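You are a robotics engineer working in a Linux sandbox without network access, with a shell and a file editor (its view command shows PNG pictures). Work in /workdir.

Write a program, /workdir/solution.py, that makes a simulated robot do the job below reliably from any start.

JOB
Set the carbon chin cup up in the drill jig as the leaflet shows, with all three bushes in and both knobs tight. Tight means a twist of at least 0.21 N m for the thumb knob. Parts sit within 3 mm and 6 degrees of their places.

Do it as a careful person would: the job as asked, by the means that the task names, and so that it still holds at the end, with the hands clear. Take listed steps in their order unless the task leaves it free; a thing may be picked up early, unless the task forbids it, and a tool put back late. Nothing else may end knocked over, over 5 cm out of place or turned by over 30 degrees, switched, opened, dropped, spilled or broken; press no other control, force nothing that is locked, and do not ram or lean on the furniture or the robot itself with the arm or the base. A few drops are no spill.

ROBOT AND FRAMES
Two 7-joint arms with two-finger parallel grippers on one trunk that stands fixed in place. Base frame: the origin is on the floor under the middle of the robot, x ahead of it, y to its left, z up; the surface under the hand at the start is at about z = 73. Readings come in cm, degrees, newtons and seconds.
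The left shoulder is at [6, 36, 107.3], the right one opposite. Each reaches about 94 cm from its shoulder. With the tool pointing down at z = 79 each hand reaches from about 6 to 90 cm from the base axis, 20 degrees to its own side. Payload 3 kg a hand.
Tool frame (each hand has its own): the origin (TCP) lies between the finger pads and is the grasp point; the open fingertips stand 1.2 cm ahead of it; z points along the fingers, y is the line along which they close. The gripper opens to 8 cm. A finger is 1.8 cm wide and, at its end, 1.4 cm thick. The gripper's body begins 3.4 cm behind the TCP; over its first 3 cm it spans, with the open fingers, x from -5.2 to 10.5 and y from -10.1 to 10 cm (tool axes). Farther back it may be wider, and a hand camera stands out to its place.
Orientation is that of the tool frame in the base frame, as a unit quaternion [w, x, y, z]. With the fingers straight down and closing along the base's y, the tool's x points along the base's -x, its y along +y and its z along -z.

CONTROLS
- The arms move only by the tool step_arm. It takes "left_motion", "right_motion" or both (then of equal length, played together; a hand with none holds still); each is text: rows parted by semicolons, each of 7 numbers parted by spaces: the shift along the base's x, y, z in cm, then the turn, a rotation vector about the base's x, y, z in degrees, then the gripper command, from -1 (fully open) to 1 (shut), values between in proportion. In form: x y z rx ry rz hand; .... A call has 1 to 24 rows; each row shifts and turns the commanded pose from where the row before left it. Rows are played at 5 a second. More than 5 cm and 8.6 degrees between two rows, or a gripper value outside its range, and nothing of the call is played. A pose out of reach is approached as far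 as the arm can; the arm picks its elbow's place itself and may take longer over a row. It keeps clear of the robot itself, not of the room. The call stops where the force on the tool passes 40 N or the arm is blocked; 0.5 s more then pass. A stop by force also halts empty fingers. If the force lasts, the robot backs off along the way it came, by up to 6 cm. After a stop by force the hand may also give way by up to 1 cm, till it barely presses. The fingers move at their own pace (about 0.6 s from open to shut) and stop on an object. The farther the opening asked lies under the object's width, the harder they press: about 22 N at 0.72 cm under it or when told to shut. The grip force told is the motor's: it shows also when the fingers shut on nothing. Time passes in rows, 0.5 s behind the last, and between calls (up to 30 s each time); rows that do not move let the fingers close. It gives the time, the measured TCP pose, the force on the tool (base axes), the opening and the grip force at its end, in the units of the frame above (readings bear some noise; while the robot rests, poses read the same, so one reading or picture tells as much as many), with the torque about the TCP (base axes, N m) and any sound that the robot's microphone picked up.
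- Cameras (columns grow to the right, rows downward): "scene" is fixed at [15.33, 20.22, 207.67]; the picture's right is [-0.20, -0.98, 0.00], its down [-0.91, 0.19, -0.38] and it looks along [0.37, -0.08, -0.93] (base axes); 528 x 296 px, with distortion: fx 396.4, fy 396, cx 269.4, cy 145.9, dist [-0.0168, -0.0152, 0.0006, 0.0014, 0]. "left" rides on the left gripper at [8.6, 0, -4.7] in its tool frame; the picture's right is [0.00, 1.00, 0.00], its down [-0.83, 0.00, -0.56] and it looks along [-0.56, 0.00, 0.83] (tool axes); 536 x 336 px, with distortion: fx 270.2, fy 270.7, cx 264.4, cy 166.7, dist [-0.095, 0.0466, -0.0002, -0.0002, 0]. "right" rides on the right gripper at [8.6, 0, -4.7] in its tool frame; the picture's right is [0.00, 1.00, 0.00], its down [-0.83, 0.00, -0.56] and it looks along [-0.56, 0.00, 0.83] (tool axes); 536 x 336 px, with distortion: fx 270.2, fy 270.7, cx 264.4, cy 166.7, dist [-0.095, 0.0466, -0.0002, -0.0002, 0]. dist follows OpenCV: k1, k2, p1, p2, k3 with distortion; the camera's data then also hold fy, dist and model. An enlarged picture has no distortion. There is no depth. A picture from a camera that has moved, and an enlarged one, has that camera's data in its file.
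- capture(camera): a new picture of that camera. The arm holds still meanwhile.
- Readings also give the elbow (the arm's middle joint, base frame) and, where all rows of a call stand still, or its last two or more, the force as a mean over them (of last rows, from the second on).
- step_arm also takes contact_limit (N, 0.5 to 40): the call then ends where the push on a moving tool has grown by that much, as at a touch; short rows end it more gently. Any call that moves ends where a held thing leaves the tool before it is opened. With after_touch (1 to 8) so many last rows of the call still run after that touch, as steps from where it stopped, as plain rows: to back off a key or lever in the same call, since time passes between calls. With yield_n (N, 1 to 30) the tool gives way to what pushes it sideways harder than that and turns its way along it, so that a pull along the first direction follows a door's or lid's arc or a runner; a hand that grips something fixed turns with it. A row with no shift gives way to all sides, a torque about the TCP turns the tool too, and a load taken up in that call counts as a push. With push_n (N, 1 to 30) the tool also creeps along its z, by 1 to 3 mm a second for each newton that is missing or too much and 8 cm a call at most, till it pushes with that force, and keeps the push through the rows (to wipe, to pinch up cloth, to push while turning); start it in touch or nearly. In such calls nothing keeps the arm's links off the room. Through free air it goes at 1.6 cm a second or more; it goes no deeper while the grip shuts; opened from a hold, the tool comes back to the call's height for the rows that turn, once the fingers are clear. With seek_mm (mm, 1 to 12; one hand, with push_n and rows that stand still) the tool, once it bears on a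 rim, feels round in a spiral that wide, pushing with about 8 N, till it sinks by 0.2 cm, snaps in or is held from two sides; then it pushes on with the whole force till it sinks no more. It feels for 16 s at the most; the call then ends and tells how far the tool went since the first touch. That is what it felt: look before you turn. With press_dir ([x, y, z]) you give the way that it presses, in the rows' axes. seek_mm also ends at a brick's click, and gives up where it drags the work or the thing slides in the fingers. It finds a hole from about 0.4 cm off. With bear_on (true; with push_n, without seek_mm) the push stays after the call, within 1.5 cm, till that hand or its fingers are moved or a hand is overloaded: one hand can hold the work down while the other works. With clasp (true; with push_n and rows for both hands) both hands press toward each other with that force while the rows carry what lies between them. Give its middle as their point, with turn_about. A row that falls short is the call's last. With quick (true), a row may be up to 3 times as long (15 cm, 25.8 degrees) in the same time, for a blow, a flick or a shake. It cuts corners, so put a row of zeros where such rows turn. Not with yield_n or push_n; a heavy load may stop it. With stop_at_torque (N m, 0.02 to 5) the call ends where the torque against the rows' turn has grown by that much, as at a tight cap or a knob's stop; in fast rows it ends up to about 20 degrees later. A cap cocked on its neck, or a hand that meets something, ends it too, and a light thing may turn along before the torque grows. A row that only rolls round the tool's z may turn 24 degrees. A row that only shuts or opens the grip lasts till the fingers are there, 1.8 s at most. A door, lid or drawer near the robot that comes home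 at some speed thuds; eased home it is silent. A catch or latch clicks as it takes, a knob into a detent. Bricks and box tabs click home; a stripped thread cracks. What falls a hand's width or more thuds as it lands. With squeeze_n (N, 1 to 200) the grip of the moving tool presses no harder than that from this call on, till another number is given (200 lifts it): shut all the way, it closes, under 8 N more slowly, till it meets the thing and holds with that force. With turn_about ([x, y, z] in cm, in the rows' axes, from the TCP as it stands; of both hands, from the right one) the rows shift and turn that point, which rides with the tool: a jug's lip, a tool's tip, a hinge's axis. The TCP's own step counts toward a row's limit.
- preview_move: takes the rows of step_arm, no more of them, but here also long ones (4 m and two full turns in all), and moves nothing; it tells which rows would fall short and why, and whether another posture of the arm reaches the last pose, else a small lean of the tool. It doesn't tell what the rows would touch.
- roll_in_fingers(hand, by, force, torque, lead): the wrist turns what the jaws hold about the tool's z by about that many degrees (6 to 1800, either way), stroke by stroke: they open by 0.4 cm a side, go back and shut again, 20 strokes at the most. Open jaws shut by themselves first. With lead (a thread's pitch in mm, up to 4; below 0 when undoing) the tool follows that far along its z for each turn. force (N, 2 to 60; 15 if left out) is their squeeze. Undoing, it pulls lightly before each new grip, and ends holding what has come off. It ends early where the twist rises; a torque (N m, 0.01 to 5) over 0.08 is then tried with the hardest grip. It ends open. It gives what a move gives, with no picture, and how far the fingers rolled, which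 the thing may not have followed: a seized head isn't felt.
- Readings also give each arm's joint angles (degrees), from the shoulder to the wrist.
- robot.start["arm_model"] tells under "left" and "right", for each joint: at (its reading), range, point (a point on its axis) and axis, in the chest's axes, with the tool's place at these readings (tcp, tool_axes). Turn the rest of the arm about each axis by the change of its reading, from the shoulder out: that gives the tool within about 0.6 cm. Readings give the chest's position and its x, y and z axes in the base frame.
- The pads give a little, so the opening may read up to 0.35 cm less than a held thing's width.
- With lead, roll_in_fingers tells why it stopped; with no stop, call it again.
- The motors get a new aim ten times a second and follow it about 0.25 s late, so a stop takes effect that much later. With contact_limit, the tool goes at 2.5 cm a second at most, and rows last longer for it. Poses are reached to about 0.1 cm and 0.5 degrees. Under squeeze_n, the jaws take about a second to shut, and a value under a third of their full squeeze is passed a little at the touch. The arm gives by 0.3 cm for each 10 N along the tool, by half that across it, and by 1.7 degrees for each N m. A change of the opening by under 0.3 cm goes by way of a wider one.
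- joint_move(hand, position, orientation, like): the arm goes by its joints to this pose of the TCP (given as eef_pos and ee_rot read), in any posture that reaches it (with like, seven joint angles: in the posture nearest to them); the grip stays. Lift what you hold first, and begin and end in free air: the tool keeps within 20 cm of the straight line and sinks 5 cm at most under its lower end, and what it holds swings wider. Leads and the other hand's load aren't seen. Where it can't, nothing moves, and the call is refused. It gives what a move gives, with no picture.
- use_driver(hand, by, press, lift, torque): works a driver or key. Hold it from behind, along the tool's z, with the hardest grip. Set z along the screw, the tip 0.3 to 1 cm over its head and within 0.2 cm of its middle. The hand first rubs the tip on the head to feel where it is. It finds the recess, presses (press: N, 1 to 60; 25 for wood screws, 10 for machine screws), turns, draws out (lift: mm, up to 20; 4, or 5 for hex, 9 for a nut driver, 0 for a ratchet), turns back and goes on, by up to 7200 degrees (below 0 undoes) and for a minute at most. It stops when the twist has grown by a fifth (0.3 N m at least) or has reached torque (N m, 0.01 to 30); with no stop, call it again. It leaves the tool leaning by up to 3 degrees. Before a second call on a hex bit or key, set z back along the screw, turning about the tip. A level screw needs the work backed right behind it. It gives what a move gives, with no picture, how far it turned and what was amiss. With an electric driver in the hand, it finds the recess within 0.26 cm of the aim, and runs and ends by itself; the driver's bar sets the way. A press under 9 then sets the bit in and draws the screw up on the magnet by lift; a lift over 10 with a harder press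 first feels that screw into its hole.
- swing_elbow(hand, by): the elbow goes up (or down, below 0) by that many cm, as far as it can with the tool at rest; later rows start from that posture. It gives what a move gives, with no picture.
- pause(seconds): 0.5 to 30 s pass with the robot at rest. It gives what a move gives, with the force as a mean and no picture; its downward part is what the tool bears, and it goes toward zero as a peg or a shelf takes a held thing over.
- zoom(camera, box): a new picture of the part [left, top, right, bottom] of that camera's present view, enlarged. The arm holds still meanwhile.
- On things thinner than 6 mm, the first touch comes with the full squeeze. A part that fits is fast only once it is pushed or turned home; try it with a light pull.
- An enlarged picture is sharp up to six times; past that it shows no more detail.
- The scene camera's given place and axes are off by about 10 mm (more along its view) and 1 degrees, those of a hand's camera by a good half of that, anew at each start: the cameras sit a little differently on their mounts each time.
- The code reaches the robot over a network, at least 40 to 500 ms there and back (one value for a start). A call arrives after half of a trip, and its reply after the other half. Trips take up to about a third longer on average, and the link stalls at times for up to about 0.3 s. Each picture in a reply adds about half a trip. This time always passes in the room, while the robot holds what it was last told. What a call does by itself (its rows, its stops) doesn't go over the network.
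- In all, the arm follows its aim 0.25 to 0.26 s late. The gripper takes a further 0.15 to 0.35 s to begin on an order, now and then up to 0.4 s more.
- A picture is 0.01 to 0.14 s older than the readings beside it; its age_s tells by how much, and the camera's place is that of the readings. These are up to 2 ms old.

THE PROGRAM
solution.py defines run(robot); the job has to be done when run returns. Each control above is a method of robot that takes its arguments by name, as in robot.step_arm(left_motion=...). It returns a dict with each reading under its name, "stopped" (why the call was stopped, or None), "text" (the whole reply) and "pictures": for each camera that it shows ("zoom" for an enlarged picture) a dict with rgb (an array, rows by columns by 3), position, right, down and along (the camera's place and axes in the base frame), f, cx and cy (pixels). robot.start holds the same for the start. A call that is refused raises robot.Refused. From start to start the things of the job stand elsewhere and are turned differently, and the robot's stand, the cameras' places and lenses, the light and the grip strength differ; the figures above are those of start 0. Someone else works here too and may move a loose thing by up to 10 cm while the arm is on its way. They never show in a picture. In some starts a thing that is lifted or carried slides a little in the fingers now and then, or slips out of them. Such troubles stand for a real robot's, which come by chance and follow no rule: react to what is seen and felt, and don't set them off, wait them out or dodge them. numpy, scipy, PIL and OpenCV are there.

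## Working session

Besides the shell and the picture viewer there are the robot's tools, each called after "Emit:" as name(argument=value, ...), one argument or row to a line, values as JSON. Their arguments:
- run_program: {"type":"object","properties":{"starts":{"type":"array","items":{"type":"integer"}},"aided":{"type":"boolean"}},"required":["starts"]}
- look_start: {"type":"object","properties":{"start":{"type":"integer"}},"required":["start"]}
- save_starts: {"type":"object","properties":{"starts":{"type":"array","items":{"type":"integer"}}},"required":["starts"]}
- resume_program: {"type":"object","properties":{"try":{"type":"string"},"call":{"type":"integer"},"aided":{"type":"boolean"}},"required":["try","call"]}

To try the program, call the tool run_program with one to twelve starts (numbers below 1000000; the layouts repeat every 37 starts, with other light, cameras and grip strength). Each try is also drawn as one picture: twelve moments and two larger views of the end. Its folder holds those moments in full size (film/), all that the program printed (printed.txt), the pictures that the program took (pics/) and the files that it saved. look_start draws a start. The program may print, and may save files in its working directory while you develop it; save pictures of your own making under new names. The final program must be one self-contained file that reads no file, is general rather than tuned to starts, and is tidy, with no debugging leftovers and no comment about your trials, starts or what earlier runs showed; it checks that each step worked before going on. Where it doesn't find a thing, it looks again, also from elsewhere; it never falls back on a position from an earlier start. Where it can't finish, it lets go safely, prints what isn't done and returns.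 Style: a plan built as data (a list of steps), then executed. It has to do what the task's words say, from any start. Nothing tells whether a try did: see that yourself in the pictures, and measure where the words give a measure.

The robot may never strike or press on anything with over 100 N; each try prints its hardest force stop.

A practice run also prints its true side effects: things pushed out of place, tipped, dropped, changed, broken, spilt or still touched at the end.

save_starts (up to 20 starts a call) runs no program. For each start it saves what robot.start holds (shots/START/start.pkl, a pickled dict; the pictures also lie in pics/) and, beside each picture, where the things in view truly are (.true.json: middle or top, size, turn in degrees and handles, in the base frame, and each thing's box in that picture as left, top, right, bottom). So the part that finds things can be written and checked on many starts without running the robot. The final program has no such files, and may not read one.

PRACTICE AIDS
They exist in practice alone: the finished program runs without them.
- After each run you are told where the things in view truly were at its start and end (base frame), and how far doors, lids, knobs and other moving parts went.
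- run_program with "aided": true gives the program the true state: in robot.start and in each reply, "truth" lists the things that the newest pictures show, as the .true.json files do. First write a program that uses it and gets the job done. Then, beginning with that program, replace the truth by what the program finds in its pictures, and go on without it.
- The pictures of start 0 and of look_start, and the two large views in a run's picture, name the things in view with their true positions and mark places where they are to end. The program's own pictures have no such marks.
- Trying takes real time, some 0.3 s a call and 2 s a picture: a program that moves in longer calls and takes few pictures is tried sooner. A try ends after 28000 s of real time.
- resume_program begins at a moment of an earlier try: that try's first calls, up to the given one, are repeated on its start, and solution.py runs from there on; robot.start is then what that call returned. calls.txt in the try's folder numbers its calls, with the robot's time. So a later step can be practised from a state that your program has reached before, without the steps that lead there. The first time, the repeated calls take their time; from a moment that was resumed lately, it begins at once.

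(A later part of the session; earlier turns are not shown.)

```bash
cd /workdir && cat src/50_arms* src/60_planning*
```

```text
# ---------------------------------------------------------------------------
# The arms: reach, clearance and motion
# ---------------------------------------------------------------------------

# How much higher than its ends a way runs, how far it bows toward the robot, and along what share of it a load climbs.
DETOURS = [(0, 0, 0.7), (1, 0, 0.4), (0, 0, 0), (2, 0, 0), (4, 0, 0), (7, 0, 0), (10, 0, 0), (-5, 0, 0), (-10, 0, 0),
           (-15, 0, 0), (0, 10, 0), (4, 10, 0), (10, 10, 0), (15, 0, 0), (15, 15, 0), (22, 15, 0)]


class Setback(Exception):
    """Something did not work, and the step is to be tried again."""


def relief_cells(points):
    return tuple(np.clip(2 * points[..., k] + start, 0, 399).astype(int) for k, start in enumerate((0, 200)))


class Obstacles:
    """What the gripper has to keep clear of."""

    def __init__(self, bench, but=None, more=()):
        self.jig = bench.jig
        edge = along_loops([rectangle(*BOARD.size[:2] / 2, 0.1, 0, *BOARD.middle[:2])], 0.4)[0]
        self.cloud = np.vstack([apply(bench.jig, edge)]
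                               + [apply(pose, solid.skin) for solid, pose in bench.bodies(but) + list(more)])

    @cached_property
    def relief(self):
        """The heights of the obstacles' cores over the base frame, in cells of half a cm."""
        heights = np.zeros((400, 400), np.float32)
        np.maximum.at(heights, relief_cells(self.cloud), self.cloud[:, 2])
        return ndimage.grey_erosion(ndimage.grey_closing(heights, 3), 3)

    def bury(self, tools, points):
        """At which tool poses some points of the tool frame lie plainly inside something."""
        points = np.swapaxes(tools[:, :3, :3] @ points.T + tools[:, :3, 3:], 1, 2)
        return (points[..., 2] < self.relief[relief_cells(points)]).any(1)

    def room_gap(self, tools, boxes):
        """How far some boxes of the tool frame are from the board, the table and the wall, at each tool pose."""
        corners = np.vstack([box(*sides) for sides in boxes])
        local = invert(self.jig) @ tools
        x, y, z = (local[..., k, :3] @ corners.T + local[..., k, 3:] for k in range(3))
        off_board = (np.abs(x - BOARD.middle[0]) > BOARD.size[0] / 2) | (np.abs(y - BOARD.middle[1]) > BOARD.size[1] / 2)
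        return np.minimum(z - TABLE_TOP * off_board, WALL_X - x).min(-1)

    def clearance(self, tool, boxes, limit=3.0):
        """The least gap, up to a limit, round some boxes of the tool frame."""
        local, gap = (tool[:3, :3].T @ (self.cloud - tool[:3, 3]).T).astype(np.float32), limit
        low, high = boxes[:, :, :1].astype(np.float32), boxes[:, :, 1:].astype(np.float32)
        local = local[:, ((local > low.min(0) - limit) & (local < high.max(0) + limit)).all(0)]
        if local.size:
            beyond = np.maximum(np.maximum(low - local, local - high), 0)
            gap = np.sqrt(np.square(beyond).sum(1).min())
        return min(gap, limit, self.room_gap(tool, boxes))


def gripper_boxes(opening):
    return np.array(finger_boxes(opening) + BODY, float)


def lean_and_yaw(tool):
    """A tool's orientation as a yaw while pointing down, and then a lean."""
    lean = swing(-Z, tool[:3, 2])
    return lean, bearing((turn(-lean) @ tool @ DOWN)[:3, 0])


def tool_at(point, yaw=0.0, lean=np.zeros(3)):
    return shift(point) @ turn(lean) @ turn(yaw * Z) @ DOWN


def aimed(point, distance, yaw, tilt):
    """The tool pose at which its camera looks at a point along a yaw, tilted up from straight down."""
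    tool = turn(yaw * Z) @ turn((LENS_TILT - tilt) * Y) @ DOWN
    return placed(tool, apply(LENS, distance * Z), point)


def raised(pose, height):
    return shift(height * Z) @ pose


def backed_off(tool, distance):
    """The tool pose, drawn upward in the plane between the fingers."""
    return shift(distance * unit(Z - tool[:3, 1] * tool[2, 1])) @ tool


class Hand:
    """One arm with its gripper.

    aim is the pose that it was last told, and load the part that it holds, with its pose in the tool frame.
    """

    def __init__(self, rig, side):
        self.rig, self.side, self.sign = rig, side, 1 if side == "left" else -1
        self.shoulder = np.array([6, 36 * self.sign, 107.3])
        self.aim, self.asked_opening, self.load = self.pose, 8.0, None

    def read(self, name):
        return np.array(self.rig.readings[f"{self.side}_{name}"], float)

    @property
    def pose(self):
        pose = shift(self.read("eef_pos"))
        pose[:3, :3] = Rotation.from_quat(np.roll(self.read("ee_rot"), -1)).as_matrix()
        return pose

    @property
    def opening(self):
        return float(self.read("gripper_width"))

    @property
    def holds(self):
        return self.load is not None and self.opening > 0.5

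    @property
    def home(self):
        """Where the hand waits: far to its own side, but clear of the wall."""
        return tool_at([54, min(58 * self.sign, self.rig.bench.jig[1, 3] + WALL_X - 14), 100])

    @property
    def boxes(self):
        """Boxes of the tool frame round the gripper and its load."""
        boxes = gripper_boxes(max(self.opening, self.asked_opening))
        if self.load is None:
            return boxes
        corners = apply(self.load.pose, self.load.kind.shape.corners)
        return np.vstack([boxes, [np.transpose([corners.min(0), corners.max(0)])]])

    def posture(self, tool):
        """The arm at tool poses, elbow up: the wrist's span from the shoulder, its twist, its bend and its roll."""
        x, y, z, point = (tool[..., :3, k] for k in range(4))
        flange = point - 20.7 * z - self.shoulder
        forearm, side = unit(unit(flange * (1, 1, 0)) - 0.7 * Z), unit(np.cross(Z, flange))
        for _ in range(3):
            hinge = np.cross(forearm, z)
            hinge *= np.where(angle(hinge, side) < 100, 1, -1)[..., None]
            hinge = unit(hinge + np.maximum(0.45 - length(hinge), 0)[..., None] * side)
            outward = unit(np.cross(z, hinge))
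            wrist = flange - 8.8 * outward
            span, side = length(wrist), unit(np.cross(Z, wrist))
            dip = np.arccos(np.clip((span ** 2 + 39.3 ** 2 - 32.7 ** 2) / (2 * 39.3 * span), -1, 1))[..., None] + 0.21
            forearm = np.cos(dip) * unit(wrist) + np.sin(dip) * np.cross(side, unit(wrist))
        roll = self.sign * np.degrees(np.arctan2(-dot(y, outward), -dot(x, outward)))
        bend = np.degrees(np.arctan2(dot(np.cross(forearm, z), hinge), dot(forearm, z)))
        return span, angle(hinge, side), bend, (roll + 225) % 360 - 225

    def strain(self, tool):
        """How awkward tool poses are for the arm; infinite out of reach and near the other hand's home."""
        span, twist, bend, roll = self.posture(tool)
        across = -self.sign * tool[..., 1, 3] + np.maximum(20.7 * self.sign * tool[..., 1, 2], 0)
        strain = (np.maximum(span - 64, 0) / 3 + np.maximum(32 - span, 0) / 4 + (twist / 70) ** 2
                  + np.maximum(30 - bend, 0) / 20 + ((roll + 45) / 130) ** 4 + np.maximum(across - 10, 0) / 25)
        return np.where((24 < span) & (span < 71.5) & (bend > -22) & (-190 < roll) & (roll < 100)
                        & (across < abs(self.rig.other(self).home[1, 3]) - 27), strain, np.inf)

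    def line(self, start, goal, step, degrees=8.0, roll=None):
        """Poses from start to goal. The wrist, at some roll, turns the way round that its range allows."""
        (lean, yaw), (end_lean, end_yaw) = lean_and_yaw(start), lean_and_yaw(goal)
        swept = (end_yaw - yaw + 180) % 360 - 180
        if roll is not None:
            swung = bearing(goal[:3, 3] - self.shoulder) - bearing(start[:3, 3] - self.shoulder)
            swept += 360 * round((self.sign * (self.posture(goal)[3] - roll) + swung - swept) / 360)
        way = goal[:3, 3] - start[:3, 3]
        count = int(max(length(way) / step, (abs(swept) + length(end_lean - lean)) / degrees)) + 1
        return [tool_at(start[:3, 3] + way * t, yaw + swept * t, lean + (end_lean - lean) * t)
                for t in np.arange(1, count + 1) / count]

    def rows(self, poses):
        steps = [np.append(end[:3, 3] - start[:3, 3], turn_of(end @ invert(start)))
                 for start, end in zip([self.aim] + poses, poses)]
        rows = [" ".join(f"{value:.4f}" for value in (*step, 1 - self.asked_opening / 4)) for step in steps]
        return {f"{self.side}_motion": ";".join(rows[:24])}

    def reaches(self, *goals):
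        """Whether the arm can go through these poses, one after the other."""
        poses, roll = [self.aim], self.read("joint angles")[6]
        for goal in goals:
            poses += self.line(poses[-1], goal, 40, 80, roll)
            roll = self.posture(goal)[3]
        return "fall short" not in self.rig.call("preview_move", **self.rows(poses[1:]))["text"]

    def is_at(self, pose, distance, degrees):
        change = change_of(invert(pose) @ self.pose)
        return length(change[:3]) < distance and length(change[3:]) < degrees

    def play(self, poses, **options):
        """Move through the poses, a row each; returns whether a contact or a block ended that."""
        for first in range(0, max(len(poses) - 1, 1), 23):
            reply, aim = self.rig.call("step_arm", **self.rows(poses[first:]), **options), poses[first:][:24][-1]
            followed = self.is_at(aim, 0.5, 3) and not reply["stopped"] and "push_n" not in options
            self.aim = nudged(aim, 0.25 * change_of(invert(aim) @ self.pose)) if followed else self.pose
            if self.load and not self.holds:
                raise Setback(f"the {self.load.kind.name} left the fingers")
            if reply["stopped"] or not self.is_at(aim, 3, 8):
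                return True
        return False

    def set_opening(self, opening):
        self.asked_opening = min(opening, 8.0)
        self.play([self.aim])

    def feel_to(self, goal, force, step=0.2):
        """Go slowly to a pose; returns whether a touch ended that."""
        return self.play(self.line(self.aim, goal, step, 2), contact_limit=force)

    def rise(self, height, step):
        self.play(self.line(self.aim, raised(self.aim, height), step))

    def ways(self, goal):
        """Ways to a pose in three legs: up, across, and to the pose. Those within reach come first."""
        start, roll, ranked = self.aim, self.read("joint angles")[6], []
        low, top = sorted((start[2, 3], goal[2, 3]))
        reach = self.posture(np.array([start, goal]))[0].max(initial=69)
        for lift, back, ramp in DETOURS:
            level = max(top + lift, low, min(top, TABLE_HEIGHT + 15))
            first, last = (raised(pose, level - pose[2, 3]) for pose in (start, goal))
            across = self.line(first, last, (3.0 if self.load else 4.8) / (1 + back / 15), 8.0, roll)
            climb = np.clip(level - start[2, 3], 0, 2 * ramp * len(across)) if self.load else 0
            across = [shift(-back * np.sin(np.pi * t) * X - climb * max(1 - t / (ramp or 1), 0) * Z) @ pose
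                      for t, pose in zip(np.arange(1, len(across) + 1) / len(across), across)]
            first = raised(first, -climb)
            beyond = self.posture(np.array([first] + across))[0].max() - reach
            ranked.append((max(round(beyond), 0), [self.line(start, first, 2.5), across, self.line(last, goal, 2.5)]))
        return [legs for _, legs in sorted(ranked, key=lambda pair: pair[0])]

    def travel(self, goal):
        """Go to a pose, on the first way that is well clear."""
        obstacles, boxes = self.rig.bench and Obstacles(self.rig.bench), self.boxes
        for legs in self.ways(goal):
            if not obstacles or all(obstacles.clearance(pose, boxes, 2) > 1.4 for pose in legs[0][-1:] + legs[1]):
                break
        else:
            raise Setback(f"no clear way for the {self.side} hand")
        if self.play([pose for leg in legs for pose in leg + leg[-1:]]):
            raise Setback(f"the {self.side} arm was stopped on its way")
        if not self.is_at(goal, 0.4, 2):
            self.feel_to(goal, 6, 0.5)
        if not self.is_at(goal, 1, 4):
            raise Setback(f"the {self.side} arm fell short")

    def park(self):
        """Go home, and unwind the shoulder if it has wound up."""
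        if self.is_at(self.home, 2, 10):
            return
        self.travel(self.home)
        joints = self.read("joint angles")
        if abs(joints[2]) > 35 or abs(joints[4]) > 60:
            like = [joints[0] + joints[2], 0, 0, *joints[3:] * (1, 0, 1, 1)]
            with suppress(Setback):
                self.rig.call("joint_move", hand=self.side, position=list(self.read("eef_pos")),
                              orientation=list(self.read("ee_rot")), like=like)
                self.aim = self.pose

    def photo(self, point=None, radius=0.0):
        """A view of all that the camera sees, or enlarged round a ball."""
        frame = [0, 0, *PICTURE]
        if point is not None:
            local = apply(invert(self.pose @ LENS), point)
            half = np.clip(1.7 * FOCAL * (radius + 1.2) / max(local[2], 1), 45, PICTURE[0] / 2) * PICTURE / PICTURE[0]
            centre = np.clip(PICTURE / 2 + FOCAL * local[:2] / max(local[2], 1), half, PICTURE - half)
            frame = [*(centre - half), *(centre + half)]
        reply = self.rig.call("zoom", camera=self.side, box=[round(float(edge), 1) for edge in frame])
        blockers = [(solid, hand.pose) for hand in self.rig.hands for solid in gripper_solids(round(hand.opening, 1))]
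        return View(reply["pictures"]["zoom"], self.side, self.rig.mounts, blockers)


class Rig:
    """The robot with its latest readings, its cameras' mounts and the bench as last seen."""

    def __init__(self, robot):
        self.robot, self.readings, self.bench = robot, dict(robot.start), None
        self.hands = [Hand(self, "left"), Hand(self, "right")]
        self.mounts = {}

    def call(self, control, **arguments):
        try:
            reply = getattr(self.robot, control)(**arguments)
        except self.robot.Refused as refusal:
            raise Setback(f"{control} was refused: {refusal}") from None
        self.readings.update(reply)
        return reply

    def other(self, hand):
        return self.hands[hand is self.hands[0]]


# ---------------------------------------------------------------------------
# Planning grips, and set-downs where one grip will not do
# ---------------------------------------------------------------------------

PLAY, LEAST_GAP = 1.2, 0.14

# Costs and turns: a long part gripped askew rocks into line between the pads, a round one set down askew rights itself.
ROCKED = [((rock / 7) ** 2, rock * X) for rock in (-11, -6, 6, 11)]
TIPPED = [(0.8, tilt * Y) for tilt in (-8, 8)]


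@dataclass
class Move:
    """One carry: the width gripped, the tool poses at the pick and at the place, and the part's pose there."""
    cost: float
    hand: Hand
    width: float
    pick: np.ndarray
    place: np.ndarray
    target: np.ndarray


@cache
def grips(kind, by_ends):
    """The costs of the ways to hold a part, and the tool poses in its frame. The fingers close along its y or z."""
    shape, body, found = kind.shape, np.array(BODY), []
    if by_ends:
        holds = [(0, shift(shape.middle) @ turn(side * X) @ DOWN) for side in (-90, 90)]
    else:
        holds = [(1.5 * abs(aside), shift(kind.grip_height * Z) @ turn(lean * Y) @ DOWN @ shift(aside * X))
                 for lean in (range(-35, 36, 5) if shape.long else range(-180, 180, 5))
                 for aside in ((0, -0.45, 0.45) if not shape.long and abs(lean) > 25 else (0,))]
    for cost, hold in holds:
        for ahead, more in ((0.3, 0), (0.55, 0.15), (0.8, 0.5), (1.0, 1.8)):
            local = apply(shift(ahead * Z) @ invert(hold), shape.skin[::2])
            if (np.abs(local[:, None] - body.mean(2)) - np.ptp(body, axis=2) / 2).max(2).min() > 0.4:
                found.append((cost + more, hold @ shift(-ahead * Z)))
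    return [np.array(column) for column in zip(*found)]


def alike(kind, pose, askew):
    """(cost, pose) for the frames that may stand for a part's pose when it is gripped, also some turns askew."""
    spins, grip = kind.shape.spins, kind.grip_height * Z
    if not kind.shape.long and abs(pose[2, 2]) < 0.94:
        pose, spins = pose @ turn(bearing(-pose[2, :2]) * Z), ROUND
    ends = [pose, pose @ END_OVER_END] if kind is PIN and abs(pose[2, 2]) < 0.5 else [pose]
    frames = [end @ turn(360 * k / spins * Z) for end in ends for k in range(spins)]
    return [(cost, placed(frame @ turn(vector), grip, apply(frame, grip)))
            for cost, vector in [(0, np.zeros(3)), *askew] for frame in frames]


class Site:
    """A part's pose, with the tool poses that hold it there by grip and frame, and their costs for each hand."""

    def __init__(self, rig, kind, pose, obstacles, askew=(), by_ends=False):
        self.pose, self.obstacles, self.width = pose, obstacles, kind.shape.size[2] if by_ends else kind.width
        self.boxes, (self.grip_costs, holds) = gripper_boxes(self.width + PLAY), grips(kind, by_ends)
        frame_costs, self.frames = (np.array(column) for column in zip(*alike(kind, pose, askew)))
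        self.tools = self.frames @ holds[:, None]
        lean = angle(self.tools[..., :3, 2], -Z)
        usable = (lean < 72) & (np.abs(self.tools[..., 2, 1]) < 0.36)
        usable[usable] = obstacles.room_gap(self.tools[usable], self.boxes) > LEAST_GAP
        skin = np.vstack([solid.skin[::17] for solid in gripper_solids(self.width + PLAY)])
        usable[usable] = ~obstacles.bury(self.tools[usable], skin)
        self.costs = np.full((len(rig.hands), *lean.shape), np.inf)
        self.costs[:, usable] = [hand.strain(self.tools[usable]) for hand in rig.hands]
        self.costs += frame_costs + lean / 50 + (lean / 40) ** 2
        self.checked = set()

    def check(self, grip, frame):
        """Add the cost of tight room round a tool pose and on the way to it; returns whether it was known."""
        if (grip, frame) in self.checked:
            return True
        gap = 0.8
        for up in (0, 1.5, 3, 6):
            if gap > LEAST_GAP:
                gap = self.obstacles.clearance(backed_off(self.tools[grip, frame], up), self.boxes, gap)
        self.costs[:, grip, frame] += 0.25 / gap - 0.3 if gap > LEAST_GAP else np.inf
        self.checked.add((grip, frame))
        return False


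def carries(rig, start, end):
    """Moves from one site to another, the cheapest first and unlike each other."""
    sites = (start, end)
    extra = [np.zeros((len(rig.hands), 1, len(site.frames))) for site in sites]
    totals = start.grip_costs + start.costs.min(2) + end.costs.min(2)
    for _ in range(2500):
        hand, grip = np.unravel_index(np.argmin(totals), totals.shape)
        if totals[hand, grip] == np.inf:
            return
        first, last = (np.argmin(site.costs[hand, grip] + more[hand, 0]) for site, more in zip(sites, extra))
        rows = [grip]
        if start.check(grip, first) and end.check(grip, last):
            yield Move(totals[hand, grip], rig.hands[hand], start.width,
                       start.tools[grip, first], end.tools[grip, last], end.frames[last])
            extra[0][hand, 0, first] += 0.7
            extra[1][hand, 0, last] += 0.7
            rows = slice(None)
        totals[:, rows] = start.grip_costs[rows] + sum(
            (site.costs[:, rows] + more).min(2) for site, more in zip(sites, extra))


def free_poses(bench, shape, obstacles, stances, most, berth=11):
    """Poses on the board with room round them, a few cm apart; first those in easy reach and a berth off the jig."""
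    ranked = []
    for x in range(-33, 34, 3):
        for y in range(-14, 13, 2):
            point = apply(bench.jig, np.array([x, y, 0]))
            cloud = obstacles.cloud[length(obstacles.cloud - point) < shape.radius + 6]
            cost = length(np.abs(point[:2]) + (-6, 36)) / 6 + max(berth - np.hypot(max(abs(x) - POST_X, 0), y), 0) / 2
            for stance in stances if bench.floor(point[None])[0] < point[2] + 0.5 else ():
                pose = resting(shape, bench.jig @ stance, point)
                room = length(np.maximum(np.abs(apply(invert(pose), cloud) - shape.middle) - shape.size / 2, 0))
                if room.min(initial=4) > 1.2:
                    ranked.append((cost - room.min(initial=4), pose))
    chosen = []
    for _, pose in sorted(ranked, key=lambda pair: pair[0]):
        if len(chosen) < most and all(length(pose[:3, 3] - other[:3, 3]) > 5 for other in chosen):
            chosen.append(pose)
    return chosen


def next_moves(rig, part, target):
    """Moves that bring a part to its target, or else to a place on the board from which it gets there more easily."""
    kind, shape, obstacles = part.kind, part.kind.shape, Obstacles(rig.bench, part)

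    def site(pose, askew=(), by_ends=False):
        return Site(rig, kind, pose, obstacles, askew, by_ends)

    def laid(foot, yaw, tilt):
        return resting(shape, turn(yaw * Z) @ turn(tilt * Y), foot.pose[:3, 3])

    def best(origin, goal):
        return list(islice(carries(rig, origin, goal), 1))

    def routes(first, second, blocked=np.inf):
        """A list with the best move between a pair of sites, at the cost with a second carry; or an empty one."""
        moves = [replace(move, cost=move.cost + min([after.cost + 1.5 for after in best(*second)], default=blocked))
                 for move in best(*first)]
        return [move for move in moves if move.cost < np.inf]

    def cheapest_first(moves):
        return sorted(moves, key=lambda move: move.cost)

    start, end = site(part.pose, ROCKED if shape.long else ()), site(target)
    direct = list(islice(carries(rig, start, end), 5))
    yield from [move for move in direct if move.cost < 5]
    stances = [turn(yaw * Z) for yaw in range(0, 180, 30 if shape.long else 180)]
    feet = [site(pose, () if shape.long else TIPPED) for pose in free_poses(rig.bench, shape, obstacles, stances, 8)]
    yield from cheapest_first([move for move in direct if move.cost >= 5] + [
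        move for foot in feet for move in routes((start, foot), (foot, end))])
    if not shape.long:
        feet = [site(pose, TIPPED) for pose in free_poses(rig.bench, shape, obstacles, stances, 3, berth=18)]
        beds = [(foot, yaw, site(laid(foot, yaw, 90))) for foot in feet for yaw in range(0, 360, 45)]
        for tilt, by_ends in ((90, False), (105, False), (120, False), (90, True)):
            origin = site(part.pose, (), by_ends)
            yield from cheapest_first(move for foot, yaw, bed in beds for move in routes(
                (origin, site(laid(foot, yaw, tilt), (), by_ends)), (bed, foot), blocked=15))


def viewpoints(rig, hand, shape, pose, distance, tilts, blockers=(), but=None):
    """(cost, yaw, tool pose) from which a hand's camera sees a shape, the cheapest first."""
    middle, points = apply(pose, shape.middle), apply(pose, shape.skin[::len(shape.skin) // 20])
    bodies = rig.bench.bodies_near(middle, distance, but) + list(blockers)
    obstacles = Obstacles(rig.bench, more=[(solid, rig.other(hand).pose) for solid in ROOM_ROUND_HAND])
    boxes, found = gripper_boxes(8), []
    for tilt in tilts:
        for yaw in range(-180, 180, 15):
            tool = aimed(middle, distance, yaw, tilt)
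            cost = hand.strain(tool) + abs(tilt - tilts[0]) / 30
            if cost < np.inf and obstacles.clearance(tool, boxes) > 2.5:
                hidden = 1 - np.mean(in_sight(apply(tool, LENS[:3, 3]), points, bodies))
                found.append((cost + 6 * hidden, yaw, tool))
    return sorted(found, key=lambda viewpoint: viewpoint[0])
```

```bash
cd /workdir && cat src/70_skills* src/80_plan*
```

```text
# ---------------------------------------------------------------------------
# Looking
# ---------------------------------------------------------------------------

def locate_base(rig):
    for x, y, lean in ((55, 22, 10), (46, 18, 0), (62, 18, 20)):
        for hand in rig.hands:
            hand.travel(tool_at([x, y * hand.sign, 112], lean=lean * Y))
            jig = find_base(hand.photo())
            if jig is not None:
                return jig
    raise Setback("the jig's base is not to be seen")


def visit(hand, tool, point=None, radius=0.0):
    """A list with the view from a tool pose; empty where the arm does not get there."""
    if hand.strain(tool) == np.inf or Obstacles(hand.rig.bench).clearance(tool, gripper_boxes(8)) < 2:
        return []
    with suppress(Setback):
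        if hand.reaches(tool):
            hand.travel(tool)
            return [hand.photo(point, radius)]
    return []


def get_bearings(rig):
    """Find the jig's base, measure on it how the cameras sit, and find the leaflet."""
    rig.mounts.update({hand.side: np.eye(4) for hand in rig.hands})
    rig.bench = bench = Bench(locate_base(rig))
    middle, views = apply(bench.jig, BASE.middle), []
    for hand in rig.hands:
        rig.other(hand).park()
        ahead = bearing(middle - hand.shoulder)
        for aside, tilt in ((-50, 34), (-25, 58), (20, 25), (50, 58), (75, 34)):
            views += visit(hand, aimed(middle, 30, ahead - hand.sign * aside, tilt), middle, 9.5)
        post = apply(bench.jig, np.array([hand.sign * (POST_X - 1.5), 0, BASE_TOP + 2]))
        for aside in (70, 10, -50):
            views += visit(hand, aimed(post, 17, ahead - hand.sign * aside, 34), post, 4.5)
    if min(sum(view.camera == hand.side for view in views) for hand in rig.hands) < 4:
        raise Setback("the hands cannot look at the jig's base from enough sides")
    bench.jig, shares = calibrate(bench.jig, views, rig.mounts)
    if np.median(shares) < 0.6:
        raise Setback("the views of the jig's base do not agree")
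    hand = rig.hands[1]
    for distance, tilt, yaw in ((48, 55, 10), (44, 45, 30), (52, 62, 0)):
        views = visit(hand, aimed(apply(bench.jig, np.array([5, -31, 10])), distance, yaw, tilt))
        if views and bench.find_leaflet(views):
            return
    bench.leaflet = [(LEAFLET.solids[0], bench.jig @ shift(x, -20, TABLE_TOP)) for x in (-5, 15)]


def survey(rig, crosswise=False):
    """Look over the whole table and find the loose parts afresh."""
    bench, views = rig.bench, []
    for hand in sorted(rig.hands, key=lambda hand: abs(hand.pose[1, 3])):
        rig.other(hand).park()
        for along in (2, 15, 28, 41, 54):
            if crosswise:
                tool = tool_at(apply(bench.jig, np.array([hand.sign * (along - 5), 13, 27])))
            else:
                tool = tool_at(apply(bench.jig, np.array([hand.sign * (along - 8.6), 0, 23])), -90 * hand.sign)
            views += visit(hand, tool)
    bench.parts = [part for part in bench.parts if part.seated]
    for kind in KINDS:
        bench.find(kind, views)


def look_at(rig, shape, pose, distance, hands, radius, but=None, count=2):
    """Views of a shape from different sides, by the first of the hands that gets enough of them."""
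    middle, views = apply(pose, shape.middle), []
    for hand in hands:
        rig.other(hand).park()
        taken = []
        for _, yaw, tool in viewpoints(rig, hand, shape, pose, distance, (36, 48, 24), but=but):
            if len(views) < count and all(50 < abs(yaw - other) % 360 < 310 for other in taken):
                view = visit(hand, tool, middle if radius else None, radius)
                views, taken = views + view, taken + [yaw] * len(view)
        if len(views) >= count:
            break
    return views


def nearest_hands(rig, point):
    return sorted(rig.hands, key=lambda hand: length(hand.shoulder - point))


def look_around(rig, point):
    """Look round a place for the parts that have gone missing."""
    bench = rig.bench
    point = np.append(point[:2], bench.jig[2, 3])
    views = look_at(rig, CUP.shape, shift(point), 33, nearest_hands(rig, point), 0, count=3)
    for kind in KINDS:
        bench.find(kind, views)


def inspect(rig, part, hands):
    """Measure a loose part from near by; returns it as it is now."""
    bench, kind = rig.bench, part.kind
    views = look_at(rig, kind.shape, part.pose, 18 + kind.shape.radius, hands, kind.shape.radius, but=part)
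    bench.parts.remove(part)
    found = bench.search(kind, bench.seeds_under(part.middle), views, [part.pose])
    if not found or found[0].score < SURE:
        bench.false_alarms.append(part.middle)
        look_around(rig, part.middle)
        raise Setback(f"the {kind.name} is not where it was seen")
    bench.parts.append(found[0])
    return found[0]


def station_watcher(rig, hand, kind, pose):
    """Bring the other hand's camera to where it sees a part that this hand holds; returns the hands that see it."""
    watcher, middle = rig.other(hand), apply(pose, kind.shape.middle)
    blockers = [(solid, hand.pose) for solid in gripper_solids(round(hand.opening, 1))]
    tools = [tool for _, _, tool in viewpoints(rig, watcher, kind.shape, pose, 35, (66, 54), blockers)
             if (tool[1, 3] - middle[1]) * watcher.sign > 14]
    for tool in tools[:4]:
        if watcher.reaches(tool):
            watcher.travel(tool)
            return [hand, watcher]
    return [hand]


def measure_load(rig, hand, lookers):
    """Measure how the part sits in the fingers; returns it where it is now."""
    kind, shape = hand.load.kind, hand.load.kind.shape
    views = [looker.photo(apply(hand.pose, hand.load.middle), shape.radius) for looker in lookers]
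    tool, others = hand.pose, rig.bench.bodies_near(hand.pose[:3, 3], 20)
    slid = [tool @ turn(tilt * Y) @ hand.load.pose for tilt in range(-30, 31, 3 if shape.long else 6)]
    swept = best_sweeps(shape, slid, views, lattice(tool[:3, 0], tool[:3, 2], 2.2, 0.2), 0.2, others)
    fits = [fit(shape, pose, views, 0.35, others, trust=(0.5, 0.1, 0.5, 0.7, 6, 2 if shape.long else 12))
            for pose in (tool @ hand.load.pose, swept[0][1], swept[1][1])]
    pose, score = max(fits, key=lambda pair: pair[1] + 0.02 * (pair is fits[0]))
    if score > SURE:
        hand.load = Part(kind, invert(tool) @ pose, score)
    return Part(kind, tool @ hand.load.pose, score)


# ---------------------------------------------------------------------------
# Handling
# ---------------------------------------------------------------------------

TOUCH = 5


def pick_up(rig, part, move):
    """Check a part once more from right over it, grip it and lift it."""
    bench, kind, hand = rig.bench, part.kind, move.hand
    hand.travel(backed_off(move.pick, 6))
    view, others = hand.photo(part.middle, kind.shape.radius), bench.bodies_near(part.middle, 20, part)
    if fit(kind.shape, part.pose, [view], 0.3, others, trust=(0.2, 0.2, 0.2, 0.5, 0.5, 1))[1] < LIKELY:
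        raise Setback(f"the {kind.name} has moved")
    hand.set_opening(move.width + PLAY)
    touched = hand.feel_to(backed_off(move.pick, 1), 5, 0.4) or hand.feel_to(move.pick, 4)
    if touched and not hand.is_at(move.pick, 0.3, 3):
        raise Setback(f"the fingers met something on their way to the {kind.name}")
    hand.set_opening(0)
    if abs(hand.opening - move.width) > 0.5:
        raise Setback(f"the fingers missed the {kind.name}")
    bench.parts.remove(part)
    short = apply(invert(hand.pose), move.pick[:3, 3]) * (1, 0, 1)
    hand.load = Part(kind, shift(short) @ invert(move.place) @ move.target, part.score)
    lift(rig, hand)


def lift(rig, hand):
    """Lift the load, and draw it in from the table's near edge as far as there is room."""
    jig, obstacles, start = rig.bench.jig, Obstacles(rig.bench), hand.aim
    outside = max(apply(invert(jig), start[:3, 3])[1] - 10, 0)
    for inward in (outside, outside / 2, 0):
        way = hand.line(raised(start, 1.7), shift(3 * Z - inward * jig[:3, 1]) @ start, 2)
        if all(obstacles.clearance(pose, hand.boxes) > 0.3 for pose in way):
            break
    hand.play([raised(start, 0.7), raised(start, 1.7)] + way)


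def placing_pose(hand, move):
    """The tool pose nearest to the planned one that brings the load, as it sits now, to the move's target."""
    shape, pose = hand.load.kind.shape, move.place @ hand.load.pose
    change = turn(swing(pose[:3, 2], move.target[:3, 2]))
    if shape.long:
        along = (change @ pose)[:3, 0]
        change = turn(swing(along, move.target[:3, 0] * np.sign(along @ move.target[:3, 0]))) @ change
    return placed(change @ move.place, hand.load.middle, apply(move.target, shape.middle))


def let_go(hand):
    """Open the fingers a little and draw them away upward."""
    hand.load = None
    hand.set_opening(max(hand.opening + 0.8 * PLAY, hand.asked_opening))
    hand.play([backed_off(hand.aim, up) for up in (0.4, 0.8, 1.3, 1.8, 2.5, 3.5, 5, 6.5)])
    hand.set_opening(8)


def lower_load(rig, move, depth):
    """Lower the load onto its target, through the depth of its fit; it is felt into a mouth that it has missed."""
    hand, tool = move.hand, placing_pose(move.hand, move)
    if Obstacles(rig.bench).clearance(raised(tool, 0.2 + depth / 2), gripper_boxes(hand.opening)) <= 0:
        raise Setback(f"the {hand.load.kind.name} sits too far askew in the fingers")
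    if hand.feel_to(raised(tool, depth + 0.5), TOUCH, 0.4):
        return
    if hand.feel_to(raised(tool, -0.15), TOUCH, 0.15) and depth and hand.pose[2, 3] > tool[2, 3] + max(0.35, depth / 3):
        hand.play([hand.aim] * 2, push_n=8, seek_mm=3, press_dir=[0, 0, -1])


def put_down(rig, move, depth=0.0):
    """Carry the load over its target, lower it, and let go; returns it as it lies."""
    bench, hand, kind = rig.bench, move.hand, move.hand.load.kind
    hand.travel(raised(move.place, depth + 3))
    lookers = station_watcher(rig, hand, kind, hand.pose @ hand.load.pose)
    for _ in range(4):
        measure_load(rig, hand, lookers)
        lower_load(rig, move, depth)
        offset = measure_load(rig, hand, lookers).middle - apply(move.target, kind.shape.middle)
        if length(offset[:2]) < (0.35 if depth else 1) and offset[2] < max(0.35, depth / 3):
            break
        hand.rise(depth + 2, 0.5)
    else:
        raise Setback(f"the {kind.name} does not go in")
    pose = hand.pose @ hand.load.pose
    let_go(hand)
    views = [looker.photo(apply(pose, kind.shape.middle), kind.shape.radius) for looker in lookers]
    part = max((bench.judge(kind, start, views) for start in (pose, move.target)), key=lambda part: part.score)
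    bench.parts.append(part)
    return part


def recover(rig):
    """After a setback: set down what a hand still holds, free the hands, and look for what has got lost."""
    for hand in rig.hands:
        with suppress(Setback):
            if hand.holds:
                set_aside(rig, hand)
        with suppress(Setback):
            if hand.holds:
                hand.feel_to(raised(hand.aim, TABLE_HEIGHT - hand.aim[2, 3]), TOUCH, 0.4)
        lost, place = hand.load, hand.pose[:3, 3]
        if hand.asked_opening < 8:
            let_go(hand)
        if lost:
            look_around(rig, place)


def set_aside(rig, hand):
    """Set the load down on a free place of the board, turned as it hangs."""
    kind, obstacles = hand.load.kind, Obstacles(rig.bench)
    rig.other(hand).park()
    pose = hand.pose @ hand.load.pose
    axis = Z if pose[2, 2] > 0.7 or kind.shape.long else unit(pose[:3, 2] * (1, 1, 0))
    stance = invert(rig.bench.jig) @ turn(swing(pose[:3, 2], axis)) @ pose
    for target in free_poses(rig.bench, kind.shape, obstacles, [turn(yaw * Z) @ stance for yaw in (0, 45, -45, 90)], 12):
        tool = target @ invert(hand.load.pose)
        if hand.strain(tool) < np.inf and obstacles.clearance(tool, gripper_boxes(hand.opening + PLAY)) > 0.1:
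            put_down(rig, Move(0, hand, hand.opening, hand.pose, tool, target))
            return


def loose_part(rig, kind, target):
    """The loose part of a kind that is to go to a target; it is looked for if none is known."""
    for crosswise in (False, True):
        if not rig.bench.loose(kind):
            survey(rig, crosswise)
    if not rig.bench.loose(kind):
        raise Setback(f"no loose {kind.name} is to be seen")
    return min(rig.bench.loose(kind), key=lambda part: part.miss(target)[0] + 100 * (
        part.score < SURE and part.miss(target)[0] > kind.shape.radius + 1))


def sits(part, target):
    """Note and return whether a part sits at its target, or farther down its thread."""
    distance, degrees = part.miss(raised(target, np.clip(part.pose[2, 3] - target[2, 3], -part.kind.thread, 0)))
    part.seated = part.score > SURE and distance < 0.28 and degrees < 5
    return part.seated


def seat(rig, kind, target):
    """Bring a part into its place in the jig, by way of the board if it has to be turned over or handed on."""
    for _ in range(5):
        part = loose_part(rig, kind, target)
        first = next(next_moves(rig, part, target), None)
        hands = [first.hand, rig.other(first.hand)] if first else nearest_hands(rig, part.middle)
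        part = inspect(rig, part, hands)
        if sits(part, target):
            return
        for move in next_moves(rig, part, target):
            rig.other(move.hand).park()
            if move.hand.reaches(backed_off(move.pick, 6), move.pick, raised(move.pick, 10),
                                 raised(move.place, 8), move.place):
                break
        else:
            raise Setback(f"there is no way to grip the {kind.name}")
        pick_up(rig, part, move)
        direct = np.allclose(move.target[:3, 3], target[:3, 3])
        if sits(put_down(rig, move, kind.depth if direct else 0), target):
            return
    raise Setback(f"the {kind.name} does not sit in its place")


def confirm(rig, kind, target):
    """Measure a seated part afresh, from near by; returns it."""
    part = inspect(rig, rig.bench.occupant(kind, target), nearest_hands(rig, target[:3, 3]))
    if not sits(part, target):
        raise Setback(f"the {kind.name} does not sit in its place any more")
    return part


def review(rig):
    """Look over the jig from three sides, and check that the parts on its top still sit."""
    bench = rig.bench
    template, = bench.seats(TEMPLATE)
    views = look_at(rig, TEMPLATE.shape, template, 26, nearest_hands(rig, template[:3, 3]), 9, count=3,
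                    but=bench.occupant(TEMPLATE, template))
    for kind in (TEMPLATE, RED_BUSH, YELLOW_BUSH, KNOB):
        for target in bench.seats(kind):
            part = bench.occupant(kind, target)
            if not sits(bench.judge(kind, part.pose, views, part), target):
                confirm(rig, kind, target)


# ---------------------------------------------------------------------------
# The knobs. The pitch is in mm, twists are in N m.
# ---------------------------------------------------------------------------

PITCH, TIGHT, FIRM = 1.25, 0.25, 0.33


def straddle(rig, knob):
    """Bring open fingers down round a knob on its stud, with room to turn the wrist; returns the hand."""
    grip = apply(knob.pose, (KNOB.grip_height + 0.55) * Z)
    tools = [tool_at(grip, bearing(knob.pose[:3, 0]) + 36 * k) for k in range(10)]
    hand, tool = min(((hand, tool) for hand in rig.hands for tool in tools),
                     key=lambda pair: pair[0].strain(pair[1]) + abs(pair[0].posture(pair[1])[3] + 45) / 90)
    rig.other(hand).park()
    hand.travel(raised(tool, 4))
    hand.set_opening(KNOB.width + PLAY)
    if hand.feel_to(tool, TOUCH, 0.3):
        raise Setback("the fingers met something on their way to the knob")
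    return hand


def run_down(rig, kind, target):
    """Spin a knob down its stud until it bears on the template."""
    knob, home = rig.bench.occupant(kind, target), target[2, 3] - kind.thread
    hand, degrees = straddle(rig, knob), 3600 * (knob.pose[2, 3] - home) / PITCH + 800
    while degrees > 30:
        reply = rig.call("roll_in_fingers", hand=hand.side, by=min(degrees, 1800), lead=PITCH, torque=TIGHT)
        hand.aim = hand.pose
        degrees = 0 if reply["stopped"] else degrees - max(reply["fingers rolled"], 100)
    let_go(hand)
    if confirm(rig, kind, target).pose[2, 3] > home + 0.2:
        raise Setback("the knob is not down on the template")


def tighten(rig, kind, target):
    """Turn a knob on with the full grip, a little at a time, until the wrist feels a firm twist."""
    hand, twists = straddle(rig, rig.bench.occupant(kind, target)), []
    slack, most = hand.read("moment")[2], 0.0
    hand.set_opening(0)
    if abs(hand.opening - kind.width) > 0.5:
        raise Setback("the fingers missed the knob")
    while most < FIRM and len(twists) < 50:
        hand.play([hand.aim @ turn(Z)])
        twists.append(hand.read("moment")[2] - slack)
        most = max(most, sum(twists[-6:]) / 6)
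    let_go(hand)
    if most < TIGHT:
        raise Setback(f"the knob took a twist of only {most:.2f} N m")
    print(f"the knob took a twist of {most:.2f} N m")


# ---------------------------------------------------------------------------
# The job
# ---------------------------------------------------------------------------

TRIES = 6


@dataclass(frozen=True)
class Step:
    """An action; most work on a part of some kind, at the first or the second of that kind's seats."""
    name: str
    action: object
    kind: Kind = None
    seat: int = 0

    def subject(self, rig):
        return (self.kind, rig.bench.seats(self.kind)[self.seat]) if self.kind else ()

    def is_undone(self, rig):
        return self.kind is not None and not rig.bench.occupant(*self.subject(rig))


PLAN = [
    Step("jig found", get_bearings),
    Step("left dowel pin into the base", seat, PIN),
    Step("right dowel pin into the base", seat, PIN, 1),
    Step("form over the pins", seat, FORM),
    Step("chin cup on the form", seat, CUP),
    Step("template on the posts", seat, TEMPLATE),
    Step("left red bush into the template", seat, RED_BUSH),
    Step("yellow bush into the template", seat, YELLOW_BUSH),
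    Step("right red bush into the template", seat, RED_BUSH, 1),
    Step("left knob on its stud", seat, KNOB),
    Step("left knob run down", run_down, KNOB),
    Step("left knob tight", tighten, KNOB),
    Step("right knob on its stud", seat, KNOB, 1),
    Step("right knob run down", run_down, KNOB, 1),
    Step("right knob tight", tighten, KNOB, 1),
    Step("whole jig checked", review),
]


def carry_out(rig, plan):
    """Take the steps in order; after a setback, again from the first that is undone. Returns those left."""
    left, setbacks = list(plan), Counter()
    while left and setbacks[left[0]] < TRIES:
        step = left[0]
        try:
            step.action(rig, *step.subject(rig))
            print(f"done: {left.pop(0).name}")
        except Setback as setback:
            print(f"{step.name}: {setback}")
            setbacks[step] += 1
            with suppress(Setback):
                recover(rig)
            left = [other for other in plan if other in left or other.is_undone(rig)]
    return left


def run(robot):
    rig = Rig(robot)
    left = carry_out(rig, PLAN)
    for hand in rig.hands if rig.bench else ():
        with suppress(Setback):
            hand.park()
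    if left:
        print("not done: " + "; ".join(step.name for step in left))
```

```bash
cd /workdir && cat dev/st.py dev/debug.py dev/t_survey.py dev/t_moves.py dev/lg.sh; ls runs | tail -20; nproc
```

```text
import sys,glob,pickle,time; sys.path.insert(0,'/workdir/dev')
from show import *; import core; from core import *
np.set_printoptions(precision=2,suppress=True,linewidth=200)
KN={k.name:k for k in KINDS}; TN=kinds(core)
def dumps(run): return sorted(int(f.split('/')[-1][:4]) for f in glob.glob(f'/workdir/runs/{run}/dump/*_photo.pkl'))
def raw(run,call): return pickle.load(open(f'/workdir/runs/{run}/dump/{call:04d}_photo.pkl','rb'))
def view(run,call):
    d=raw(run,call); g=d['given']
    pic=dict(rgb=cv2.imdecode(d['rgb'],1),f=d['f'],cx=d['centre'][0],cy=d['centre'][1],position=g[:3,3],right=g[:3,0],down=g[:3,1],along=g[:3,2])
    return View(pic,d['camera'],d['mounts'],[(s,p) for p,o,_ in d['hands'] for s in gripper_solids(round(o,1))])
class Fake:
    Refused=RuntimeError
    def preview_move(self,**k): return {'text':''}
def state(run,call):
    d=raw(run,call); r=Fake(); r.start={}
    for side,(p,o,l) in zip(('left','right'),d['hands']):
        r.start.update({side+'_eef_pos':p[:3,3],side+'_ee_rot':np.roll(Rotation.from_matrix(p[:3,:3]).as_quat(),1),side+'_gripper_width':o,side+'_joint angles':[0,0,0,100,0,50,-45]})
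    rig=Rig(r); rig.mounts=d['mounts']; b=rig.bench=Bench(d['jig']); b.leaflet=[(LEAFLET.solids[0],p) for p in d['leaflet']]
    b.parts=[Part(KN[n],p,s,se) for n,p,s,se in d['parts']]
    for h,(p,o,l) in zip(rig.hands,d['hands']):
        if l: h.load=Part(KN[l[0]],l[1],1.0)
    rig.truth=d['truth']
    return rig
def D(x):
    if isinstance(x,Part): return f"<{x.kind.name} {x.middle} ax={x.pose[:3,2]} yaw={bearing(x.pose[:3,0]):.0f} sc={x.score:.2f}>"
    if isinstance(x,Move): return f"<move {x.hand.side} {x.cost:.2f} pick={D(x.pick)} place={D(x.place)} target ax={x.target[:3,2]}>"
    l,y=lean_and_yaw(x); return f"T({x[:3,3]} yaw={y:.0f} lean={l[:2].round()})"
def pics(views,parts=(),out='/workdir/pics/a.png',cols=3,scale=1):
    ims=[]
    for v in views:
        im=v.rgb.copy()
        for p in parts: im=overlay(core,p.kind.shape,p.pose,v,img=im,sp=max(0.15,p.kind.shape.radius/30))
        ims.append(cv2.resize(im,(536,336)))
    grid(ims,out,cols,scale)


# ===== development wrapper (not part of the final program) =====
import time as _time, traceback as _tb, pickle as _pickle, os as _os
np.set_printoptions(precision=2, suppress=True, linewidth=200)
_LOG = open("log.txt", "w", buffering=1)
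_S = {"rig": None, "depth": 0, "calls": 0, "truth": [], "pic": 0}
_NAMES = {'dowel pin': PIN, 'green form': FORM, 'carbon chin cup': CUP, 'drill template': TEMPLATE, 'red drill bush': RED_BUSH,
          'yellow drill bush': YELLOW_BUSH, 'thumb knob': KNOB}
def _log(*a):
    t = _S["rig"].readings.get("t", 0) if _S["rig"] else 0
    _LOG.write(f"[{t:7.1f} #{_S['calls']:4d}] " + "  " * _S["depth"] + " ".join(str(x) for x in a) + "\n")
_print = print
def print(*a):
    _log("PRINT", *a)
    if not str(a[0]).startswith("done"): _print(*a)
def _d(x):
    if isinstance(x, Part):
        s = f"<{x.kind.name} mid={x.middle} tilt={angle(x.pose[:3,2],Z):.0f} yaw={bearing(x.pose[:3,0]):.0f} sc={x.score:.2f}"
        T = [t for t in _S["truth"] if _NAMES.get(t.get("name")) is x.kind]
        if T:
            t = min(T, key=lambda t: length(np.array(t["centre"]) - x.middle))
            s += f" err={x.middle-np.array(t['centre'])} ttilt={t.get('tilt')} tyaw={t.get('yaw')}"
        return s + ">"
    if isinstance(x, Move): return f"<move {x.hand.side} cost={x.cost:.2f} pick={_d(x.pick)} place={_d(x.place)}>"
    if isinstance(x, np.ndarray) and x.shape == (4, 4):
        if x[2, 2] < -0.3:
            l, y = lean_and_yaw(x); return f"T({x[:3,3]} yaw={y:.0f} lean={l[:2].round()})"
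        return f"P({x[:3,3]} yaw={bearing(x[:3,0]):.1f} tilt={angle(x[:3,2],Z):.0f})"
    if isinstance(x, (list, tuple)): return "[" + ", ".join(_d(y) for y in x) + "]"
    if isinstance(x, Hand): return x.side
    if isinstance(x, (Kind, Step)): return x.name
    if isinstance(x, (Rig, Bench, View, Shape)): return type(x).__name__[0]
    if isinstance(x, float): return f"{x:.2f}"
    if isinstance(x, dict): return '{}'
    return str(x)
def _trace(owner, name, enter=True):
    f = owner[name] if isinstance(owner, dict) else getattr(owner, name)
    def g(*a, **k):
        if enter: _log(f"> {name}", *[_d(x) for x in a if not isinstance(x, (Rig, Bench))], *[f"{n}={_d(v)}" for n, v in k.items()])
        _S["depth"] += 1; c = _time.process_time()
        try: r = f(*a, **k)
        except Setback as e:
            _S["depth"] -= 1; _log(f"! {name}: {e}"); raise
        _S["depth"] -= 1
        if r is not None or not enter: _log(f"< {name}", _d(r), f"cpu={_time.process_time()-c:.1f}")
        return r
    if isinstance(owner, dict): owner[name] = g
    else: setattr(owner, name, g)
_call = Rig.call
def _logged_call(self, control, **k):
    _S["rig"] = self
    r = _call(self, control, **k); _S["calls"] += 1
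    if control == "preview_move": return r
    if r.get("truth"): 
        names = {t["name"] for t in r["truth"]}
        _S["truth"] = list(r["truth"]) + [t for t in _S["truth"] if t["name"] not in names]
    side = k.get("hand") or k.get("camera") or ("left" if "left_motion" in k else "right")
    h = self.hands[side == "right"]
    args = {n: (v.count(";") + 1 if n.endswith("motion") else v) for n, v in k.items() if n not in ("position", "orientation", "like")}
    if control == "zoom": _log("  .", control, args)
    else: _log("  .", control, args, _d(h.pose), f"w={h.opening:.2f} g={h.read('grasp_force'):.0f} F={h.read('contact_force')} M={h.read('moment')} q={h.read('joint angles').round().astype(int)}", "STOP " + str(r["stopped"]).replace("the force on the tool changed by as much as was asked","touch").split(";")[0].replace("stopped in ","") if r.get("stopped") else "")
    if control not in ("zoom", "step_arm") or "seek_mm" in k or "Sound" in r["text"] or "sound" in r["text"]:
        _log("    text:", " | ".join(l for l in r["text"].split("\n") if not l.startswith(("left_", "right_", "chest", "t:", "truth")))[:600])
    return r
Rig.call = _logged_call
_reaches = Hand.reaches
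def _logged_reaches(self, *g):
    r = _reaches(self, *g)
    if not r: _log("  . NO REACH", self.side, _d(g))
    return r
Hand.reaches = _logged_reaches
def _save(tag, views, parts):
    ims = []
    for v in views:
        im = v.rgb.copy()
        for p in parts:
            _, uv, _n = outline(p.kind.shape, p.pose, v, max(0.15, p.kind.shape.radius / 30))
            for a, b in uv: cv2.circle(im, (int(a * 16), int(b * 16)), 14, (255, 0, 255), -1, cv2.LINE_AA, 4)
        ims.append(cv2.resize(im, (536, 336)))
    if ims:
        _S["pic"] += 1
        _os.makedirs("dbg", exist_ok=True)
        cv2.imwrite(f"dbg/{_S['pic']:03d}_{tag}.jpg", np.hstack(ims)[..., ::-1]); _log("    pic", _S["pic"], tag)
def _dump(tag, obj):
    _os.makedirs("dump", exist_ok=True)
    _pickle.dump(obj, open(f"dump/{_S['calls']:04d}_{tag}.pkl", "wb"))
_photo = Hand.photo
_S["views"] = []
def _logged_photo(self, *a, **k):
    v = _photo(self, *a, **k); _S["views"] = _S["views"][-3:] + [v]
    rig = self.rig
    _dump("photo", dict(rgb=cv2.imencode(".png", v.rgb)[1], camera=v.camera, f=v.f, centre=v.centre, given=v.given, mounts={c: m.copy() for c, m in rig.mounts.items()},
        hands=[(h.pose, h.opening, (h.load.kind.name, h.load.pose) if h.load else None) for h in rig.hands], truth=_S["truth"],
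        jig=rig.bench.jig if rig.bench else None, leaflet=[p for _, p in rig.bench.leaflet] if rig.bench else [],
        parts=[(p.kind.name, p.pose, p.score, p.seated) for p in rig.bench.parts] if rig.bench else []))
    return v
Hand.photo = _logged_photo
def _after(name, hook):
    f = globals()[name]
    def g(*a, **k):
        r = f(*a, **k); hook(r, *a, **k); return r
    globals()[name] = g
_after("inspect", lambda r, *a, **k: _save("inspect", _S["views"][-2:], [r]))
_after("measure_load", lambda r, rig, hand, lookers, *a, **k: _save("load", _S["views"][-len(lookers):], [r]))
_after("put_down", lambda r, *a, **k: _save("put", _S["views"][-2:], [r]) if r else None)
_after("survey", lambda r, rig, *a, **k: [_log("   found", _d(p)) for p in rig.bench.parts])
_after("look_around", lambda r, rig, *a, **k: [_log("   found", _d(p)) for p in rig.bench.parts if not p.seated])
_after("get_bearings", lambda r, rig: _log("   jig", _d(rig.bench.jig), "leaflet", _d([p for _, p in rig.bench.leaflet]), {c: change_of(m) for c, m in rig.mounts.items()},
       [(t["name"], t["centre"], t.get("yaw")) for t in _S["truth"] if t["name"] in ("drill jig base", "drill jig leaflet")]))
for _n in "lower_load locate_base get_bearings survey look_around inspect station_watcher measure_load pick_up let_go put_down recover set_aside loose_part seat tighten calibrate review confirm run_down straddle".split():
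    if _n in globals(): _trace(globals(), _n)
_trace(Bench, "search", False)
_trace(Hand, "travel")
_sits = sits
def sits(part, target):
    r = _sits(part, target); _log("  sits", r, _d(part), "miss=%.2f %.1f" % part.miss(target)); return r
for _k, _s in enumerate(PLAN):
    object.__setattr__(_s, "action", globals()[_s.action.__name__])
_run = run
def run(robot):
    try: _run(robot)
    except Exception:
        _log(_tb.format_exc()); _print(_tb.format_exc()[-1500:])
    _log("END cpu", _time.process_time())
    _print(f"t={_S['rig'].readings['t']:.0f} calls={_S['calls']} cpu={_time.process_time():.0f}")
from st import *
import re
for run in sys.argv[1:]:
    L=open(f'/workdir/runs/{run}/log.txt').read().split('\n')
    a=[int(l[10:14]) for l in L if '> survey' in l][0]; b=[int(l[10:14]) for l in L if ' found <' in l][0]
    C=[c for c in dumps(run) if a<c<=b]; V=[view(run,c) for c in C]; rig=state(run,C[-1]); bench=rig.bench; bench.parts=[]
    t=time.process_time()
    for k in KINDS: bench.find(k,V)
    out=[]
    for tr in rig.truth:
        k=TN.get(tr['name'])
        if k:
            p=min([p for p in bench.parts if p.kind is k],key=lambda p:length(p.middle-tr['centre']),default=None)
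            e=length(p.middle-tr['centre']) if p else 99
            out.append(f"{k.name[:3]} {p.score:.2f}" if e<.6 else f"MISS {k.name} {tr['centre']}")
    print(run,len(V),'%.0fs'%(time.process_time()-t),out)
from st import *
from itertools import islice
def getstate(run,call,kind,back=False):
    for c in (sorted([x for x in dumps(run) if x<=call],reverse=True) if back else [x for x in dumps(run) if x>call]):
        rig=state(run,c)
        if rig.bench.loose(kind): return rig,c
def show(run,call,kind,seat=0,n=3,near=None,back=False):
    rig,c=getstate(run,call,kind,back); b=rig.bench; target=b.seats(kind)[seat]
    L=b.loose(kind)
    p=min(L,key=lambda p:length(p.middle-(target[:3,3] if near is None else np.array(near))))
    print(run,c,D(p)); t=time.process_time()
    for m in islice(next_moves(rig,p,target),n): print('   %.1fs'%(time.process_time()-t),D(m),'DIRECT' if np.allclose(m.target[:3,3],target[:3,3]) else m.target[:3,3])
    print('   end %.1fs'%(time.process_time()-t))
if __name__=='__main__':
    show('016_start2',341,RED_BUSH,1)
    show('016_start2',249,RED_BUSH,0,near=(48,-25,75))
    show('016_start15',295,YELLOW_BUSH)
    show('016_start15',253,YELLOW_BUSH)
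    show('016_start6',192,FORM,back=True)
    show('016_start11',440,KNOB,1)
    show('016_start17',328,YELLOW_BUSH,back=True)
#!/bin/bash
# lg.sh dir from to : compact log
awk -v a=$2 -v b=$3 '{t=substr($0,2,7)+0; if (t>=a && t<=b) print}' /workdir/runs/$1/log.txt | sed -E "s/ M=\[[^]]*\]//; s/\{'(left|right)_motion': /{/; s/step_arm //; s/ +/ /g; s/'//g" | grep -v "zoom {" | cut -c1-${4:-210}
012_start7
013_start1
014_start1
014_start6
015_start10
015_start6
016_start11
016_start15
016_start17
016_start18
016_start2
016_start6
017_start15
017_start2
018_start0
018_start11
018_start13
018_start17
018_start3
018_start6
2
```

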